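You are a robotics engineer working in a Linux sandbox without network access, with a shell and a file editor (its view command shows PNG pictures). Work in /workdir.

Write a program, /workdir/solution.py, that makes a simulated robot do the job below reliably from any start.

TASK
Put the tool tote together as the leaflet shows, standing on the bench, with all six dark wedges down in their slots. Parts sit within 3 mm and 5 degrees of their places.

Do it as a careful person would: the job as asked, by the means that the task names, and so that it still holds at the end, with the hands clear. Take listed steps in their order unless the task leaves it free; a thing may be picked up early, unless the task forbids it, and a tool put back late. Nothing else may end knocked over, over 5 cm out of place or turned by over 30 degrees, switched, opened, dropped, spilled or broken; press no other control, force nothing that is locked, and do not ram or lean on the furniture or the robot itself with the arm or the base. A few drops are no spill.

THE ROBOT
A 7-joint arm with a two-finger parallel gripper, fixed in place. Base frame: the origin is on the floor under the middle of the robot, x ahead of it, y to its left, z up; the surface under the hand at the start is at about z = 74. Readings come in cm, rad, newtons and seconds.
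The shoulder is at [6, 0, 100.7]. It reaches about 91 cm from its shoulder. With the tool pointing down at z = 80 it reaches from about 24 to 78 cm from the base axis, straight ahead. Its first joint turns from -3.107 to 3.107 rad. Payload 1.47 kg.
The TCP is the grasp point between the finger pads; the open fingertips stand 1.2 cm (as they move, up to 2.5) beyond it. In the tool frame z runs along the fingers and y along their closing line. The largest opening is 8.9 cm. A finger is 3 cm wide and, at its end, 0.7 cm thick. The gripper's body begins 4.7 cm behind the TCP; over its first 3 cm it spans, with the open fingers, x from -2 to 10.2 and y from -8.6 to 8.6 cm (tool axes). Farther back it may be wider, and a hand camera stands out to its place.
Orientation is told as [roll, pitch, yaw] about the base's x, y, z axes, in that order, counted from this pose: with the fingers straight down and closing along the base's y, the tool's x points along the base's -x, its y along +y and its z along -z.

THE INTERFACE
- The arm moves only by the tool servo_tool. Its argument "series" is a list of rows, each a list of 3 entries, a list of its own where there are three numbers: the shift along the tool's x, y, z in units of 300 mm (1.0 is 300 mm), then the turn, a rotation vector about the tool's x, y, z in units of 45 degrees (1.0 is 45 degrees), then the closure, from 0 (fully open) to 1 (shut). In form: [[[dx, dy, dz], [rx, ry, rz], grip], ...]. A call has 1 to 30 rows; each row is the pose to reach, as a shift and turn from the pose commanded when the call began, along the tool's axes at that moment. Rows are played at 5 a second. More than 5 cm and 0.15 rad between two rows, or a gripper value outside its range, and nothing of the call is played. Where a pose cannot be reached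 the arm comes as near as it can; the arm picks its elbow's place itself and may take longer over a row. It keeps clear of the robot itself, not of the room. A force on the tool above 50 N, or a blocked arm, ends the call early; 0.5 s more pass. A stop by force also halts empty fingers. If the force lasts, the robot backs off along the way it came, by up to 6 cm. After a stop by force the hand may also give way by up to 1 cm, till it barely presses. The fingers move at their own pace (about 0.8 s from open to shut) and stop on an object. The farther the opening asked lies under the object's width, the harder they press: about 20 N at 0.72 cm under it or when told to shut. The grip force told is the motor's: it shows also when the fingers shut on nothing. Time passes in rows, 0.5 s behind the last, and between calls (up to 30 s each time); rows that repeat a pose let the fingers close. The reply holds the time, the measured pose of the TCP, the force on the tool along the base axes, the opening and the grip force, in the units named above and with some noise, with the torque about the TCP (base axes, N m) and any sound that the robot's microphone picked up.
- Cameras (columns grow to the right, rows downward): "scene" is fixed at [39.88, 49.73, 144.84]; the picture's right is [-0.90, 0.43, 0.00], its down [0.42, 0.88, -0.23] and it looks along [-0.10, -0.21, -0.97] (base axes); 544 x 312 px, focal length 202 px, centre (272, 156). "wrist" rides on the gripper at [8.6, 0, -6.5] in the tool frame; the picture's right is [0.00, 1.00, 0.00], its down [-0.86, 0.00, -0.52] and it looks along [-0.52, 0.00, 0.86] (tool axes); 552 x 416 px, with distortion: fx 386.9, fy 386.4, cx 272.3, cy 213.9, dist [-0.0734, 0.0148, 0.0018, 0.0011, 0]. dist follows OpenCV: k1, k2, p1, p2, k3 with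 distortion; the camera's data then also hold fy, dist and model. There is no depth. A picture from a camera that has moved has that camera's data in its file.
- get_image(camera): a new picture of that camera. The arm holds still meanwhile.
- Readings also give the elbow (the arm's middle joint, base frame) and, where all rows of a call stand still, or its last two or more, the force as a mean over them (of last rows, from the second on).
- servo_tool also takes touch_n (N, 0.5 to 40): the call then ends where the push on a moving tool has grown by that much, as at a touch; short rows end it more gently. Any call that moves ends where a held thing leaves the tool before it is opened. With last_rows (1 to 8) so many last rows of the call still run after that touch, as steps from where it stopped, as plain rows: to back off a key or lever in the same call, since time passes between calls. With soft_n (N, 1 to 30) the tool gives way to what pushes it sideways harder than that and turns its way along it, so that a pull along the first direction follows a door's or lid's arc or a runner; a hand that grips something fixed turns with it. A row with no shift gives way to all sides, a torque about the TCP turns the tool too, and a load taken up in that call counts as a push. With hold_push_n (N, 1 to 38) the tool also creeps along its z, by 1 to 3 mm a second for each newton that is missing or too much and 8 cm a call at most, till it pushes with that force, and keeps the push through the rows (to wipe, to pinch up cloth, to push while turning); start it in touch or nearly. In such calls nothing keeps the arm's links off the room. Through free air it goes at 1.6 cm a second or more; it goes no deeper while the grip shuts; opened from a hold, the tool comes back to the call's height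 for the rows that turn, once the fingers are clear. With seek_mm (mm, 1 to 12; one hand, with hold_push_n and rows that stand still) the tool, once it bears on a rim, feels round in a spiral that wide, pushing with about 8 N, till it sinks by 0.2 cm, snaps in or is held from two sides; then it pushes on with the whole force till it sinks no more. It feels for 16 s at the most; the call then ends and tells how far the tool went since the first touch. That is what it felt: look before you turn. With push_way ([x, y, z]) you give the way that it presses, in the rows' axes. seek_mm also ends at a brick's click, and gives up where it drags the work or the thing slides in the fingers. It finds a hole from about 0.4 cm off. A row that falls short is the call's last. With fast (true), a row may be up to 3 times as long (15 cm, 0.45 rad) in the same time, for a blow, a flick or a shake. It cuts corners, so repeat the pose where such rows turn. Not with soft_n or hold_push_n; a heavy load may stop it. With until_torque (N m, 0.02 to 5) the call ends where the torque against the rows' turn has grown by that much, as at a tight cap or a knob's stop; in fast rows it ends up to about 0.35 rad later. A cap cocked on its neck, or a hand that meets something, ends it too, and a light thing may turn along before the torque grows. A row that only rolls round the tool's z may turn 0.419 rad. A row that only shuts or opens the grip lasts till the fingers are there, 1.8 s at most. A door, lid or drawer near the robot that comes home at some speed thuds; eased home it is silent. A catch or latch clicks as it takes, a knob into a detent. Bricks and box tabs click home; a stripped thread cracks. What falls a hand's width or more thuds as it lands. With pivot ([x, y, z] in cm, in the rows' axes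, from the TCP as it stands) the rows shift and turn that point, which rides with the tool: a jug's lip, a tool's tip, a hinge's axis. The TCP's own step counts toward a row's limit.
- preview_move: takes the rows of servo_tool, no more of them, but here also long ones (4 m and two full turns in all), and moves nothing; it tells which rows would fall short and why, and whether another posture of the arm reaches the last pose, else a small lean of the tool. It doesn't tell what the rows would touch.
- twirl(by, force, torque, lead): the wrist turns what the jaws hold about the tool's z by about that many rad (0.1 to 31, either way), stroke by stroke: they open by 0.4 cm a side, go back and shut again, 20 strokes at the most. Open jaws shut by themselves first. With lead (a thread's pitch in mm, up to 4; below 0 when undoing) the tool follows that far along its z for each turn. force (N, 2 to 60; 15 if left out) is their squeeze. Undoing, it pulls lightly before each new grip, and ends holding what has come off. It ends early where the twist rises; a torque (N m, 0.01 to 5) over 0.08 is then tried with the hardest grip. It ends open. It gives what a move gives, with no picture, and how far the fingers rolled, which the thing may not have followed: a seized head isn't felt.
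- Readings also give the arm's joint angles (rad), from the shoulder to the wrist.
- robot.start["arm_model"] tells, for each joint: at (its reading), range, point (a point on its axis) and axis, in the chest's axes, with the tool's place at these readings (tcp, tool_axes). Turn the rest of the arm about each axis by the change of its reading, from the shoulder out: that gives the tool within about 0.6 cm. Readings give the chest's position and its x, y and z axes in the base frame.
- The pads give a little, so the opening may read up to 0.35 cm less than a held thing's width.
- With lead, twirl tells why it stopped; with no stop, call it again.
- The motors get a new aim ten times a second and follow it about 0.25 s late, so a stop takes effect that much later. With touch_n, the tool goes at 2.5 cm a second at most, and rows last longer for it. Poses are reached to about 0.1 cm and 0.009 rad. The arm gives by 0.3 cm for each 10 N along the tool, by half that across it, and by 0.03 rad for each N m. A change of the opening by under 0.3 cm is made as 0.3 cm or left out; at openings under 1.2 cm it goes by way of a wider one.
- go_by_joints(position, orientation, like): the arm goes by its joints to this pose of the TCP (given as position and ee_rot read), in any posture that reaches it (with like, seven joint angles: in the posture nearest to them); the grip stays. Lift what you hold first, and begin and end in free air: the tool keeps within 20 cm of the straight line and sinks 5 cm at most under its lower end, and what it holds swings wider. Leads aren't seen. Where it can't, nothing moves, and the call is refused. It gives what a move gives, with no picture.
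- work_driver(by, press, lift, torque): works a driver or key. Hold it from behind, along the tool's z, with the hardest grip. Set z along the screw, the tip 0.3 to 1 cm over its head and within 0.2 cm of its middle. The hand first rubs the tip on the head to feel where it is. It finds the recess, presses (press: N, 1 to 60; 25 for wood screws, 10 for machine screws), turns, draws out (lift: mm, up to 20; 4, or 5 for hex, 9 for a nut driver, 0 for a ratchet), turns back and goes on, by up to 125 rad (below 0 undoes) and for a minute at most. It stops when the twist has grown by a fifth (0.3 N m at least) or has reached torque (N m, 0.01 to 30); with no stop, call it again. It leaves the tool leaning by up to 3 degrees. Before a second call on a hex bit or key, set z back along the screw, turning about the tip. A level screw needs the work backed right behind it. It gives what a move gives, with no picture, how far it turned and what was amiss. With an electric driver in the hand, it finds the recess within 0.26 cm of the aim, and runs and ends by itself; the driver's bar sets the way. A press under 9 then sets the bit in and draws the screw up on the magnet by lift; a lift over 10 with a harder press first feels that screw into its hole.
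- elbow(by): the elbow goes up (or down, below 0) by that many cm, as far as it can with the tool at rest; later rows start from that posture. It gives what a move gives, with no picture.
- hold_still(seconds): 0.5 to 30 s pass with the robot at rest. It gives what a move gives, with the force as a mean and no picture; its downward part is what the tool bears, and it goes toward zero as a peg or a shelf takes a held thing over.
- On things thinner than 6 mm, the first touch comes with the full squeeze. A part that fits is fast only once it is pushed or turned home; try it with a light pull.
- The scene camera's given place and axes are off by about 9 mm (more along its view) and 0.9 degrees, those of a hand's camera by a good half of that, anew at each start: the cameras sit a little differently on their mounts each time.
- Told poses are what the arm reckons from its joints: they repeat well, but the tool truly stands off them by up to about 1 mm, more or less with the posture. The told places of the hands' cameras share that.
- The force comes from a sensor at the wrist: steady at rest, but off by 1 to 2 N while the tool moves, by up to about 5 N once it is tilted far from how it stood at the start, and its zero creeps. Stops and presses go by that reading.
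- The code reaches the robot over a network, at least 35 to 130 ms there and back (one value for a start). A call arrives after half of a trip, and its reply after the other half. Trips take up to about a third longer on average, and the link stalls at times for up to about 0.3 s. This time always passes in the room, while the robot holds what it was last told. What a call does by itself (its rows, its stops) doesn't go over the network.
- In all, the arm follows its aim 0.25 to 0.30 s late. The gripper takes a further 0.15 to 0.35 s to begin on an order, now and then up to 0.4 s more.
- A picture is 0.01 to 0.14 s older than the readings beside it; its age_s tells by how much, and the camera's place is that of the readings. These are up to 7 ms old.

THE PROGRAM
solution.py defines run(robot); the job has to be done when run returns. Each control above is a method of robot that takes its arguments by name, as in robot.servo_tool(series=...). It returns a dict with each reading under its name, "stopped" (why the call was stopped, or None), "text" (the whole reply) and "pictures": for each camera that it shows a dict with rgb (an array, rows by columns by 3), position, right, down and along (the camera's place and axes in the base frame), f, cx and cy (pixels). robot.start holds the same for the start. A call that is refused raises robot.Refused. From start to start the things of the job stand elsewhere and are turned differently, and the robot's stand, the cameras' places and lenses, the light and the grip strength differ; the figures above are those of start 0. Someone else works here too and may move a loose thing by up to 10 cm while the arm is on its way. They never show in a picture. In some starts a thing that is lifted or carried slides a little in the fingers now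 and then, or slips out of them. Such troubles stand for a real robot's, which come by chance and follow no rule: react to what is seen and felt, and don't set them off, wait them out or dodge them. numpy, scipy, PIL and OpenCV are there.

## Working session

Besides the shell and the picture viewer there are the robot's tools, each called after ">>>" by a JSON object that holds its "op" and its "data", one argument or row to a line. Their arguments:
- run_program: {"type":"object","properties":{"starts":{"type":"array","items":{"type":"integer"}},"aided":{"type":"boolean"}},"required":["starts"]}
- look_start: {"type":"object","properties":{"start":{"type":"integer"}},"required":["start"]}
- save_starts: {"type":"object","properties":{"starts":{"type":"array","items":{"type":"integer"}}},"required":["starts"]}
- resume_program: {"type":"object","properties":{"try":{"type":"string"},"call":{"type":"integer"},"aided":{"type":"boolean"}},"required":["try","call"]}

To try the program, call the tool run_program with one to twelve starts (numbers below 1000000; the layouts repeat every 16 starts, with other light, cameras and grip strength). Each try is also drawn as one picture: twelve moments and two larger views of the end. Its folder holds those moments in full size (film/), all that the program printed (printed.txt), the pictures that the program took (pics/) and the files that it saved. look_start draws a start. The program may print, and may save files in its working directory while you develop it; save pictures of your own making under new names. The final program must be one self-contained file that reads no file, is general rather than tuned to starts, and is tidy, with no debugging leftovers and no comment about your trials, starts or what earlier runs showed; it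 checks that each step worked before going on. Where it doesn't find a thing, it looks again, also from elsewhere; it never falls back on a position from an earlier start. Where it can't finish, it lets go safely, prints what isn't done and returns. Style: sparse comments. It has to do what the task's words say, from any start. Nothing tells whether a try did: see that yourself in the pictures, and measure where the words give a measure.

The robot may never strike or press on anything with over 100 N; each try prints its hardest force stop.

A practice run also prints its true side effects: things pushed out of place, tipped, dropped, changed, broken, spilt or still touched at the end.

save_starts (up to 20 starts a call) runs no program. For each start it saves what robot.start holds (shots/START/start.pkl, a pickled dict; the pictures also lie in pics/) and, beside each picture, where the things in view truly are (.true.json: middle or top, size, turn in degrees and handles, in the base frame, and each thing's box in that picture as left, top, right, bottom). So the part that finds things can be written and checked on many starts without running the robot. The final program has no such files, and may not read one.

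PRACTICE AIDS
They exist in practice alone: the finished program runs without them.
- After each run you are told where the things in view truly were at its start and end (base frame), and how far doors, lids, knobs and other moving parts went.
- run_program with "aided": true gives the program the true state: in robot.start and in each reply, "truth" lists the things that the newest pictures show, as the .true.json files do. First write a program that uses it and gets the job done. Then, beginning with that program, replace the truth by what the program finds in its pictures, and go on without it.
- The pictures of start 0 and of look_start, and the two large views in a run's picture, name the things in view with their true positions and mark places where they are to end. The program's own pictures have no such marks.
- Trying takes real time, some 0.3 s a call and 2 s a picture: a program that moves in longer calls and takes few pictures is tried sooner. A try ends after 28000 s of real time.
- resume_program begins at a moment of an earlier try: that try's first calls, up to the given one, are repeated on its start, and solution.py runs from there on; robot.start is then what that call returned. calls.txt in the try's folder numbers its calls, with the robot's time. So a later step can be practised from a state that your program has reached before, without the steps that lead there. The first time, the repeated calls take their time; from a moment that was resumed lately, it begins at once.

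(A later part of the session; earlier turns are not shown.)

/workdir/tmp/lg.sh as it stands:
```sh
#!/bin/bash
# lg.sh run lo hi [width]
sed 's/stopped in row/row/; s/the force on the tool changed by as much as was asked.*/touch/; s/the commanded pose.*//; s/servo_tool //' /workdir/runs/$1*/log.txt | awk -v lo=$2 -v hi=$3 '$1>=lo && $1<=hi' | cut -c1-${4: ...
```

```bash
cd /workdir; for s in 226 233; do n=$(grep "handle bar slipped" runs/026_start$s/log.txt | awk '{print $1}'); echo == $s $n; bash tmp/lg.sh 026_start$s $((n-45)) $((n+32)) 200; done; cat tmp/t11.out | grep -c ok; grep FAIL tmp/t11.out | cut -c1-200
```

```text
== 226 777
 732   creep True steps 6 of 0.58 F [-0.5, -0.3, -0.4, -0.3, -0.4, -0.3, -0.2]
 735 look  bar left 3.69 tote 0.82/578 [46.04, 48.15, 73.94] [0.0, 0.0] 
 735 check False False [-3.99, 0.01, 0.0] [0.0, 0.0, 0.004]
 735 == next handle bar done 10 clock 1423.9 cpu 194
 735 take handle bar [49.1, 45.5, 88.1] G [7.5, 0.0, 1.75] tilt 0.0 w 2.4 goal 3.0
 737 look  bar left 3.80 tote 0.92/436 [46.01, 48.14, 73.95] [-0.0, 0.0] 
 737 TROUBLE things have moved
 737 == next handle bar done 10 clock 1426.9 cpu 195
 737 push 3.8
 741 look  bar left 4.34 tote 0.71/141 [46.0, 48.13, 73.92] [0.0, 0.0] 
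 741 check False False [-5.47, 0.02, 0.0] [0.0, 0.0, 0.002]
 742   ! row 4: touch
 744 look  bar left 4.22 tote 0.70/131 [45.99, 48.15, 73.93] [-0.022, -0.022] 
 744 check False False [-4.43, 0.33, 0.27] [0.027, -0.073, 0.008]
 745   ! row 3: touch
 747 look  bar left 4.27 tote 0.68/124 [45.97, 48.15, 73.92] [-0.021, -0.021] 
 747 check False False [-4.56, 0.33, 0.23] [0.026, -0.07, 0.009]
 748   ! row 15: touch
 750 look  bar left 3.67 tote 0.66/216 [45.99, 48.12, 73.93] [0.022, 0.021] 
 750 check False False [-3.21, 0.02, -0.0] [-0.0, 0.0, 0.003]
 751   ! row 6: touch
 753 look  bar left 3.72 tote 0.59/213 [45.89, 48.18, 73.91] [0.045, 0.045] 
 753 check False True [-2.84, 0.03, -0.01] [-0.0, 0.0, 0.002]
 754 == next handle bar done 10 clock 1462.9 cpu 207
 754 find handle bar [48.0, 46.3, 88.1]
 765   cand [(0.89, 482, [48.3, 46.2, 87.6], [-0.1, 0.0, 1.0]), (0.89, 482, [48.3, 46.2, 87.6], [-0.1, 0.0, 1.0]), (0.82, 478, [46.9, 47.3, 87.5], [-0.1, 0.0, 1.0])] cpu 211
 765   found [48.3, 46.2, 87.6] up [-0.07, 0.0, 1.0]
 765 check False False [0.02, -0.01, 0.07] [0.002, -0.053, 0.001]
 765 check True False [-0.12, -0.01, 0.0] [0.0, -0.0, 0.002]
 765 check True False [-0.01, -0.03, 0.0] [-0.0, 0.0, 0.001]
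 765 check True False [0.01, 0.0, 0.0] [0.0, 0.0, -0.001]
 765 check True False [0.03, -0.11, -0.0] [0.0, 0.0, 0.0]
 765 check True False [-0.0, 0.1, -0.0] [-0.0, -0.0, -0.0]
 765 check True False [0.03, 0.0, 0.0] [-0.0, 0.0, -0.004]
 765 check True False [0.03, 0.01, 0.0] [0.0, 0.0, 0.0]
 765 check True False [0.02, -0.01, 0.0] [-0.0, -0.0, 0.001]
 765 take handle bar [48.3, 46.2, 87.6] G [-0.0, 0.0, 2.6] tilt 0.07 w 2.4 goal [42.5, 32.0, 74.0]
 770 look  tote 0.91/375 [45.74, 48.38, 73.96]  
 773 look held 0.94/120 d[-0.05, -0.0, -0.07] r[-0.0, 0.003, -0.002] tote 0.93/382 [45.72, 48.36, 73.95]  
 773   opening 2.39
 773 set_down
 773   route low 36 2 top 20.5
 775   ! row 7: the force on the tool passed its limit at 50 N (the readings are from after the stop); 
 777 TROUBLE the handle bar slipped out
 777 == next end done 9 clock 1554.0 cpu 240
 777 find handle bar [41.0, 36.1, 75.8]
 787   cand [(0.68, 682, [41.5, 35.7, 87.8], [0.1, -0.9, -0.4]), (0.67, 682, [41.5, 35.7, 87.8], [0.1, -0.9, -0.4]), (0.61, 560, [42.3, 35.1, 88.3], [0.1, 0.9, -0.5])] cpu 246
 789   cand [(0.68, 661, [42.3, 34.9, 87.8], [0.1, -0.9, -0.4]), (0.61, 736, [41.5, 35.7, 88.2], [0.1, 0.9, -0.4]), (0.6, 747, [42.2, 35.1, 88.3], [0.1, -0.9, 0.5])] cpu 252
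 793   cand [(0.67, 596, [41.8, 36.0, 87.3], [0.1, 1.0, -0.0]), (0.61, 906, [41.5, 35.8, 88.2], [0.1, 0.9, -0.4]), (0.58, 915, [42.2, 35.1, 88.3], [0.1, -0.9, 0.5])] cpu 258
 795   cand [(0.73, 657, [41.8, 35.9, 87.4], [0.1, 1.0, 0.1]), (0.66, 1175, [42.6, 34.7, 87.9], [0.1, -0.9, -0.4]), (0.62, 702, [43.5, 34.5, 87.5], [0.1, 1.0, -0.0])] cpu 267
 795   found [42.6, 34.7, 87.9] up [0.05, -0.92, -0.38]
 795 check False True [0.24, 0.49, 1.81] [0.008, 0.102, 0.209]
 795 check False False [0.59, -0.2, 0.04] [0.018, -0.011, -0.105]
 795 check False True [0.0, -0.0, 0.0] [0.0, 0.0, 0.0]
 795 check False True [-0.0, 0.0, -0.0] [-0.0, -0.0, 0.0]
 795 check False True [-0.0, 0.0, 0.0] [-0.0, -0.0, -0.0]
 795 check False True [-0.0, -0.0, -0.0] [0.0, -0.0, 0.0]
 795 check False True [-0.0, 0.0, 0.0] [-0.0, -0.0, -0.0]
 795 find bottom [45.7, 48.4, 76.0]
 804   cand [(0.26, 485, [39.3, 39.0, 76.0], [0.0, -0.0, 1.0]), (0.15, 422, [42.1, 35.6, 76.0], [0.0, -0.0, 1.0]), (0.11, 496, [46.0, 40.0, 76.0], [-0.0, -0.0, 1.0])] cpu 284
== 233 681
 636 look  bar left 3.16 tote 0.70/138 [52.67, -9.56, 73.86] [-0.0, -0.0] 
 636 check False False [3.1, 0.03, -0.0] [0.0, 0.0, 0.002]
 637   ! row 6: touch
 639 look  bar left 3.45 tote 0.69/193 [52.65, -9.6, 73.86] [-0.022, -0.022] 
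 639 check False False [3.07, 0.03, -0.0] [-0.0, -0.0, 0.002]
 640   ! row 6: touch
 642 look  bar left 3.43 tote 0.69/193 [52.68, -9.65, 73.85] [-0.022, -0.022] 
 642 check False False [3.08, 0.03, -0.0] [-0.0, -0.0, 0.002]
 643   ! row 5: touch
 645 look  bar left 3.44 tote 0.71/194 [52.69, -9.65, 73.85] [-0.022, -0.022] 
 645 check False False [3.08, 0.03, -0.0] [-0.0, -0.0, 0.002]
 646   ! row 6: touch
 648 look  bar left 3.43 tote 0.68/195 [52.7, -9.68, 73.85] [-0.022, -0.022] 
 648 check False False [3.07, 0.03, -0.0] [-0.0, 0.0, 0.002]
 649   ! row 6: touch
 651 look  bar left 3.42 tote 0.68/191 [52.74, -9.81, 73.85] [-0.022, -0.022] 
 651 check False False [3.07, 0.03, -0.0] [0.0, 0.0, 0.001]
 652   ! row 6: touch
 654 look  bar left 3.44 tote 0.70/193 [52.73, -9.8, 73.85] [-0.022, -0.022] 
 654 check False False [3.07, 0.03, -0.0] [0.0, 0.0, 0.001]
 655   ! row 6: touch
 657 look  bar left 3.47 tote 0.69/191 [52.75, -9.87, 73.85] [-0.022, -0.022] 
 657 check False False [3.11, 0.03, -0.0] [-0.0, 0.0, 0.001]
 658   ! row 6: touch
 660 look  bar left 3.44 tote 0.71/191 [52.79, -9.86, 73.84] [-0.022, -0.022] 
 660 check False True [3.07, 0.03, -0.0] [-0.0, 0.0, 0.001]
 661 == next handle bar done 10 clock 1308.8 cpu 203
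 661 find handle bar [51.9, -6.9, 88.0]
 670   cand [(0.87, 305, [51.9, -6.6, 87.6], [0.1, -0.0, 1.0]), (0.87, 305, [51.9, -6.6, 87.6], [0.1, -0.0, 1.0]), (0.72, 301, [52.3, -8.0, 87.5], [0.1, -0.0, 1.0])] cpu 207
 670   found [51.9, -6.6, 87.6] up [0.06, -0.01, 1.0]
 670 check True False [-0.11, -0.01, 0.0] [0.0, -0.0, -0.003]
 670 check False False [0.08, 0.02, 0.11] [-0.003, -0.055, -0.003]
 670 check True False [0.0, -0.03, 0.0] [-0.0, -0.0, -0.0]
 670 check True False [0.0, -0.01, 0.0] [0.0, -0.0, 0.001]
 670 check True False [0.01, 0.0, 0.0] [-0.0, 0.0, 0.001]
 670 check True False [0.01, -0.01, 0.0] [0.0, -0.0, -0.0]
 670 check True False [0.01, -0.0, 0.0] [-0.0, -0.0, -0.0]
 670 check True False [0.05, 0.0, 0.0] [0.0, -0.0, -0.001]
 670 check True False [0.06, 0.01, 0.0] [-0.0, -0.0, -0.001]
 670 take handle bar [51.9, -6.6, 87.6] G [-0.0, 0.0, 2.6] tilt 0.06 w 2.4 goal [38.0, -22.0, 73.9]
 674 look  tote 0.83/479 [52.78, -9.85, 73.93]  
 677 look held 0.90/92 d[0.11, 0.02, -0.07] r[0.0, -0.007, 0.001] tote 0.89/619 [52.8, -9.83, 73.92]  
 677   opening 2.4
 677 set_down
 677   route low 95 1 top 20.5
 679   ! row 8: the force on the tool passed its limit at 62 N (the readings are from after the stop); 
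 681 TROUBLE the handle bar slipped out
 681 == next end done 9 clock 1397.3 cpu 235
 681 find handle bar [39.3, -9.7, 75.0]
 690   cand [(0.84, 312, [39.0, -6.9, 87.7], [0.1, -0.0, 1.0]), (0.52, 381, [39.0, -6.9, 87.8], [0.1, 0.3, 1.0]), (0.48, 517, [38.8, -5.8, 87.9], [-0.1, -0.7, -0.7])] cpu 240
 690   found [39.0, -6.9, 87.7] up [0.06, -0.01, 1.0]
 690 check False True [0.0, 0.01, -0.0] [-0.002, 0.0, 0.0]
 690 check False True [-0.42, -1.52, 0.91] [0.014, -0.128, -0.084]
 690 check False True [0.0, -0.0, 0.0] [0.0, 0.0, 0.0]
 690 check False True [0.0, 0.0, -0.0] [-0.0, -0.0, -0.0]
 690 check False True [-0.0, 0.0, -0.0] [-0.0, -0.0, 0.0]
 690 check False True [0.0, 0.0, -0.0] [-0.0, 0.0, -0.0]
 690 check False True [0.0, -0.0, -0.0] [0.0, 0.0, -0.0]
 690 find bottom [52.8, -9.8, 75.9]
 698   cand [(0.11, 413, [39.2, -6.6, 75.9], [-0.0, 0.0, 1.0]), (0.1, 572, [41.5, -9.9, 75.9], [-0.0, 0.0, 1.0]), (0.06, 611, [56.6, -9.0, 75.9], [-0.0, -0.0, 1.0])] cpu 252
 705   cand [(0.1, 719, [37.2, 1.3, 75.9], [0.0, -0.0, 1.0]), (0.1, 530, [29.0, -8.3, 75.9], [-0.0, 0.0, 1.0]), (0.09, 823, [37.5, -6.7, 75.9], [-0.0, -0.0, 1.0])] cpu 256
28
0 0 None FAIL 29 
12 4 handle bar r1 gap 0.2 dist 45 FAIL 443 !no clear way.; !no clear way.; !no clear way.; !no clear way.
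1 7 end r4 gap 0.1 dist 61 FAIL 38 MOVE end t0.0>0.0; MOVE end t0.0>0.0; MOVE end t0.0>0.0; MOVE end t0.0>0.0; MOVE end t0.0>0.0; MOVE end t0.0>0.0; MOVE end t0.0>0.0; MOVE end t0.0>0.0
13 11 handle bar r1 gap 0.2 dist 49 FAIL 197 !no clear way.; !no clear way.; !no clear way.; !no clear way.
9 15 wedge r4 gap 1.5 dist 34 FAIL 98 MDRAG wedge; MDRAG wedge; MDRAG wedge; MDRAG wedge; MDRAG wedge; MDRAG wedge; MDRAG wedge
8 24 divider r1 gap 0.1 dist 66 FAIL 143 !no drag.; !no drag.; !no drag.; !no drag.
15 25 handle bar r1 gap 0.2 dist 60 FAIL 299 !no clear way.; !no clear way.; !no clear way.; !no clear way.
6 26 wedge r4 gap 9.0 dist 49 FAIL 160 MDRAG wedge; MDRAG wedge; MDRAG wedge; MDRAG wedge; MDRAG wedge; MDRAG wedge; MDRAG wedge
2 30 side r1 gap 9.0 dist 66 FAIL 178 MOVE sid t0.3>0.3; MOVE sid t0.0>0.0 y; MOVE sid t0.5>1.0 x; !no clear way.; !no clear way.; !no clear way.; !no clear way.
0 32 handle bar r1 gap 0.4 dist 69 FAIL 244 MDRAG handle bar; MOVE han t0.5>1.0 x; MOVE han t0.0>0.0 x; MOVE han t0.0>0.0 x; MOVE han t0.0>0.0 x; MOVE han t0.0>0.0 x; MOVE han t0.0>0.0 x; MOVE h
```

```bash
cd /workdir && bash tmp/lg.sh 026_start226 690 737 230 | grep -v "^ *[0-9]*   force"; echo; bash tmp/lg.sh 026_start233 590 636 230| grep -v "^ *[0-9]*   force"; echo; for s in 222 223 224 225 227 228 229 230 231 232; do echo == $s; grep -A12 "align 4.0" runs/026_start$s/log.txt | grep -B1 -A3 "creep.*" | tail -6 | grep -v force | cut -c1-200; done
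```

```text
 690 look held 0.52/88 d[-0.03, -0.01, 0.09] r[-0.0, -0.015, -0.001] left 8.08 miss [[-0.1, -0.3, -5.5]] rot [-0.002, 0.031, -0.002] tote 0.93/130 [46.02, 48.18, 73.94] [-0.0, 0.0] 
 693 look held 0.54/88 d[-0.03, -0.01, 0.08] r[-0.0, -0.015, -0.0] left 5.07 miss [[-0.1, -0.9, -6.6]] rot [-0.002, 0.032, -0.003] tote 0.83/218 [46.0, 48.16, 73.95] [0.0, 0.0] 
 696 look held 0.52/88 d[-0.04, -0.01, 0.09] r[-0.0, -0.015, -0.0] left 4.66 miss [[-0.1, 1.2, -6.9]] rot [-0.003, 0.032, 0.005] tote 0.81/223 [46.03, 48.17, 73.95] [-0.0, 0.0] 
 699 look  bar left 4.69 tote 0.84/242 [46.04, 48.14, 73.95] [0.0, 0.0] 
 699 check False False [-5.51, 0.08, -0.3] [0.006, 0.056, 0.008]
 699 == next handle bar done 10 clock 1364.2 cpu 183
 699 take handle bar [50.1, 44.5, 87.8] G [7.5, 0.0, 2.25] tilt 0.06 w 2.4 goal 3.0
 703 look  bar left 5.44 tote 0.89/342 [46.04, 48.16, 73.96] [-0.0, 0.0] 
 706 look held 0.46/118 d[0.04, -0.01, -0.12] r[-0.0, 0.008, -0.001] tote 0.92/327 [46.01, 48.14, 73.94] [-0.0, 0.0] 
 706   opening 2.39
 706 feed 4.7
 710 look held 0.46/102 d[-0.01, -0.01, -0.13] r[-0.0, 0.009, 0.0] left 4.78 miss [[-0.1, 0.8, -6.9]] rot [-0.004, 0.036, 0.004] tote 0.90/293 [46.01, 48.14, 73.93] [-0.0, 0.0] 
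 710 align 4.0 0
 712 look held 0.48/88 d[-0.0, -0.0, -0.13] r[-0.0, 0.008, 0.0] left 4.31 miss [[-0.0, 0.5, -1.8]] rot [-0.004, 0.006, 0.004] tote 0.93/404 [46.0, 48.16, 73.94] [0.0, 0.0] 
 714 look held 0.47/88 d[-0.0, -0.0, -0.13] r[-0.0, 0.008, 0.0] left 4.26 miss [[-0.0, 0.2, -0.4]] rot [0.001, -0.002, 0.003] tote 0.93/439 [46.03, 48.12, 73.98] [0.0, 0.0] 
 716 look held 0.46/90 d[0.0, -0.0, -0.13] r[-0.0, 0.008, 0.0] left 4.29 miss [[-0.0, 0.4, 0.2]] rot [0.0, -0.005, 0.002] tote 0.93/440 [45.99, 48.14, 73.95] [-0.0, 0.0] 
 724   creep True steps 7 of 0.69 F [-0.5, -0.6, -0.6, -0.6, -0.5, -0.4, -0.5, -0.5]
 725 look held 0.58/76 d[0.0, -0.0, -0.13] r[-0.0, 0.008, 0.0] left 3.58 miss [[-0.0, -0.1, -0.1]] rot [0.0, -0.004, 0.001] tote 0.89/515 [46.01, 48.12, 73.94] [0.0, 0.0] 
 732   creep True steps 6 of 0.58 F [-0.5, -0.3, -0.4, -0.3, -0.4, -0.3, -0.2]
 735 look  bar left 3.69 tote 0.82/578 [46.04, 48.15, 73.94] [0.0, 0.0] 
 735 check False False [-3.99, 0.01, 0.0] [0.0, 0.0, 0.004]
 735 == next handle bar done 10 clock 1423.9 cpu 194
 735 take handle bar [49.1, 45.5, 88.1] G [7.5, 0.0, 1.75] tilt 0.0 w 2.4 goal 3.0
 737 look  bar left 3.80 tote 0.92/436 [46.01, 48.14, 73.95] [-0.0, 0.0] 
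 737 TROUBLE things have moved
 737 == next handle bar done 10 clock 1426.9 cpu 195
 737 push 3.8

 590 look held 0.77/92 d[-0.08, 0.03, -0.19] r[0.001, -0.002, -0.001] left 6.16 miss [[0.1, -0.6, -6.2]] rot [-0.001, -0.031, 0.004] tote 0.80/178 [52.71, -9.24, 73.92] [-0.022, -0.022] 
 591   ! row 7: touch
 594 look held 0.73/88 d[-0.08, 0.03, -0.19] r[0.001, -0.001, -0.0] left 4.75 miss [[0.1, -2.1, -6.8]] rot [-0.001, -0.031, 0.01] tote 0.78/206 [52.61, -9.3, 73.93] [-0.0, -0.0] 
 597 look  bar left 4.90 tote 0.76/287 [52.67, -9.26, 73.87] [-0.022, -0.022] 
 597 check False False [4.66, 0.03, -0.22] [-0.003, -0.051, 0.005]
 597 == next handle bar done 10 clock 1190.5 cpu 174
 597 take handle bar [51.3, -4.8, 87.9] G [-7.5, 0.0, 2.25] tilt 0.05 w 2.4 goal 3.0
 601 look  bar left 4.65 tote 0.77/465 [52.64, -9.29, 73.86] [-0.0, 0.0] 
 604 look held 0.76/99 d[0.06, -0.01, 0.12] r[0.0, -0.007, 0.002] tote 0.83/386 [52.64, -9.29, 73.85] [-0.0, -0.0] 
 604   opening 2.4
 604 feed 4.7
 605 align 4.0 0
 607 look held 0.81/107 d[0.03, -0.01, 0.17] r[0.0, -0.012, 0.001] left 4.31 miss [[0.0, -0.1, -0.6]] rot [-0.001, -0.009, -0.0] tote 0.83/475 [52.65, -9.3, 73.88] [-0.0, -0.0] 
 609 look held 0.81/107 d[0.05, -0.01, 0.16] r[0.0, -0.012, 0.002] left 4.27 miss [[0.0, -0.0, 0.1]] rot [-0.002, -0.001, 0.0] tote 0.85/473 [52.66, -9.3, 73.9] [-0.0, -0.0] 
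 617   creep True steps 7 of 0.67 F [0.7, 0.1, 0.2, 0.7, 0.3, 0.3, 0.2, 0.7]
 618 look held 0.76/96 d[0.06, -0.01, 0.15] r[0.0, -0.01, 0.002] left 3.59 miss [[0.0, 0.1, 0.6]] rot [-0.002, 0.005, -0.001] tote 0.82/486 [52.65, -9.32, 73.9] [-0.0, -0.0] 
 625   creep True steps 6 of 0.59 F [1.2, 1.0, 1.2, 1.5, 1.7, 2.2, 2.2]
 628 look  bar left 2.87 tote 0.73/522 [52.65, -9.29, 73.86] [-0.0, 0.001] 
 628 check False False [3.58, 0.04, -0.0] [-0.0, 0.0, 0.002]
 628 == next handle bar done 10 clock 1244.8 cpu 183
 628 push 3.54
 633 look  bar left 3.84 tote 0.71/157 [52.6, -9.38, 73.88] [0.0, 0.0] 
 633 check False False [3.79, 0.04, 0.0] [-0.0, -0.0, 0.002]
 634   ! row 9: touch
 636 look  bar left 3.16 tote 0.70/138 [52.67, -9.56, 73.86] [-0.0, -0.0] 
 636 check False False [3.1, 0.03, -0.0] [0.0, 0.0, 0.002]

== 222
 649 look held 0.92/110 d[-0.07, -0.01, 0.45] r[-0.0, -0.028, 0.001] left 3.68 miss [[0.0, 0.3, 0.7]] rot [0.001, 0.003, 0.001] tote 0.81/583 [46.68, 26.34, 73.88] [0.0, -0.0] 
 657   creep True steps 7 of 0.68 F [-0.0, 0.1, 0.1, 0.3, 0.4, 0.1, 0.3, 0.4]
 660 look  bar left 2.98 tote 0.72/636 [46.67, 26.28, 73.9] [0.0, -0.0] 
 660 check False False [3.06, -0.03, -0.0] [0.0, -0.0, -0.001]
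 660 == next handle bar done 10 clock 1258.7 cpu 202
== 223
 747 look held 0.89/94 d[0.11, -0.0, 0.06] r[-0.0, -0.005, -0.001] left 3.57 miss [[-0.0, 0.1, 0.8]] rot [0.002, -0.008, 0.001] tote 0.82/599 [46.37, 38.15, 73.91] [-0.001, -0.0] 
 754   creep True steps 6 of 0.57 F [0.2, 0.5, 0.4, 0.5, 0.5, 0.5, 0.4]
 757 look  bar left 2.84 tote 0.82/538 [46.36, 38.12, 73.89] [-0.0, 0.0] 
 757 check False False [-2.75, -0.02, 0.0] [0.0, 0.0, 0.001]
 757 == next handle bar done 10 clock 1441.7 cpu 230
== 224
 637 look held 0.69/76 d[-0.03, -0.0, -0.07] r[0.0, -0.0, -0.0] left 3.75 miss [[0.0, 0.3, -0.8]] rot [0.004, 0.0, -0.0] tote 0.85/417 [51.38, 35.52, 73.95] [0.0, -0.0] 
 641   creep False steps 3 of 0.75 F [-0.6, 0.4, 0.5, 1.2]
 644 look  bar left 3.43 tote 0.81/516 [51.41, 35.52, 73.96] [0.0, 0.0] 
 644 check False False [3.53, 0.05, 0.0] [-0.0, 0.0, -0.002]
 644 == next handle bar done 10 clock 1214.9 cpu 199
== 225
 866 look held 0.90/79 d[0.04, 0.01, -0.0] r[-0.0, -0.005, -0.0] left 3.76 miss [[-0.0, -0.4, -0.2]] rot [0.003, -0.001, -0.001] tote 0.77/535 [55.22, 32.72, 73.92] [0.0, 0.0] 
 875   creep True steps 8 of 0.76 F [-0.4, -0.2, -0.4, -0.2, -0.0, 0.1, -0.4, -0.1, -0.3]
 878 look  bar left 2.96 tote 0.75/525 [55.2, 32.7, 73.92] [-0.0, -0.001] 
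 878 check False False [-2.92, -0.01, -0.0] [0.0, -0.0, 0.001]
 878 == next handle bar done 10 clock 1738.6 cpu 287
== 227
 939 look held 0.88/76 d[-0.05, 0.02, -0.02] r[0.0, 0.001, -0.0] left 3.63 miss [[0.0, 0.2, -0.5]] rot [-0.001, -0.002, -0.002] tote 0.84/547 [50.8, 37.3, 73.98] [0.001, 0.0] 
 946   creep True steps 6 of 0.63 F [0.1, 0.3, 0.1, 0.2, 0.1, 0.1, 0.1]
 949 look  bar left 3.00 tote 0.79/489 [50.83, 37.28, 73.99] [0.0, 0.0] 
 949 check False False [2.99, -0.02, -0.0] [-0.0, 0.0, 0.0]
 949 == next handle bar done 10 clock 1696.2 cpu 218
== 228
 679 look held 0.90/76 d[0.02, 0.01, 0.0] r[0.0, -0.004, -0.0] left 3.75 miss [[-0.0, 0.1, -0.0]] rot [0.002, -0.003, 0.001] tote 0.72/512 [43.67, 39.13, 73.89] [-0.001, -0.0] 
 685   creep False steps 5 of 0.75 F [-0.1, -0.1, 0.7, 1.1, 1.1, 1.5]
 688 look  bar left 3.30 tote 0.69/544 [43.65, 39.15, 73.86] [-0.001, -0.0] 
 688 check False False [-3.3, 0.01, 0.0] [-0.0, -0.0, -0.001]
 688 == next handle bar done 10 clock 1257.5 cpu 195
== 229
 689   creep True steps 7 of 0.66 F [0.3, 0.4, 0.3, 0.4, 0.6, 0.2, 0.2, 0.3]
 690 look held 0.84/70 d[-0.1, 0.0, 0.15] r[0.0, -0.001, -0.0] left 3.57 miss [[-0.0, 0.3, 0.1]] rot [0.001, -0.003, 0.002] tote 0.75/432 [45.05, 29.28, 73.92] [-0.022, -0.022] 
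 697   creep True steps 6 of 0.57 F [0.4, 0.6, 0.2, 0.3, 0.2, 0.2, 0.2]
 700 look  bar left 3.12 tote 0.78/564 [45.16, 29.2, 73.92] [-0.0, -0.001] 
== 230
 721 look held 0.91/78 d[-0.06, 0.02, 0.14] r[0.0, -0.006, -0.002] left 3.51 miss [[0.0, -0.1, -0.3]] rot [0.007, 0.002, -0.003] tote 0.84/453 [47.28, 5.54, 74.02] [-0.0, -0.001] 
 727   creep True steps 5 of 0.51 F [0.3, 0.3, 0.4, 0.4, 0.3, 0.6]
 730 look  bar left 3.05 tote 0.81/578 [47.3, 5.58, 74.02] [-0.0, -0.001] 
 730 check False False [2.15, 0.08, 0.0] [-0.0, -0.0, -0.001]
 730 == next handle bar done 10 clock 1386.9 cpu 187
== 231
 762 look held 0.87/75 d[0.04, -0.01, -0.01] r[-0.0, -0.001, -0.001] left 3.62 miss [[0.0, -0.6, -0.1]] rot [-0.0, -0.0, -0.0] tote 0.76/483 [48.81, 42.79, 73.94] [0.0, 0.0] 
 769   creep True steps 6 of 0.62 F [0.3, 0.8, 0.9, 1.3, -0.4, 0.1, -0.1]
 772 look  bar left 3.01 tote 0.73/444 [48.79, 42.79, 73.95] [0.0, -0.0] 
 772 check False False [-2.72, 0.05, -0.0] [-0.0, 0.0, 0.002]
 772 == next handle bar done 10 clock 1431.4 cpu 256
== 232
 772 look held 0.81/76 d[-0.02, 0.01, 0.04] r[0.0, -0.005, 0.001] left 3.63 miss [[-0.0, -0.2, 0.4]] rot [0.0, -0.004, 0.0] tote 0.82/504 [51.05, 41.11, 73.93] [0.0, -0.0] 
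 779   creep True steps 6 of 0.63 F [0.7, 0.4, 0.4, 0.4, 0.3, 0.3, 0.4]
 782 look  bar left 2.98 tote 0.85/485 [51.02, 41.09, 73.93] [-0.0, -0.001] 
 782 check False False [-3.02, 0.01, -0.0] [0.0, -0.0, -0.002]
 782 == next handle bar done 10 clock 1584.2 cpu 216
```

```bash
cd /workdir; wc -l src/*; ps aux | grep python | head; cat tmp/t11.out | tail -5
```

```text
   261 src/10_geom.py
   394 src/20_vision.py
   183 src/30_arm.py
   258 src/40_bench.py
   323 src/45_lookout.py
   424 src/50_plan.py
   518 src/60_job.py
    74 src/x_base.py
  2435 total
agent    10708  0.0  0.0   4320  2688 ?        S    00:38   0:00 grep python
14 34 wedge r1 gap 1.4 dist 43 ok 53 MDRAG wedge; MOVE wed t0.0>0.0 x; MOVE wed t0.9>0.7
5 35 end r1 gap 1.5 dist 60 ok 14 MOVE wed t0.0>0.0; MOVE end t0.5>1.0
12 36 wedge r2 gap 0.6 dist 45 ok 25 MOVE wed t0.1>0.5 y; MOVE wed t0.6>0.7
3 37 side r1 gap 9.0 dist 68 ok 42 MOVE sid t0.0>0.0 y; MOVE sid t0.5>1.0 x; MOVE sid t0.8>0.8
10 38 divider r1 gap 1.5 dist 55 ok 38 MOVE div t0.5>0.3; MOVE div t0.5>1.0 x; MOVE div t0.8>0.8
```

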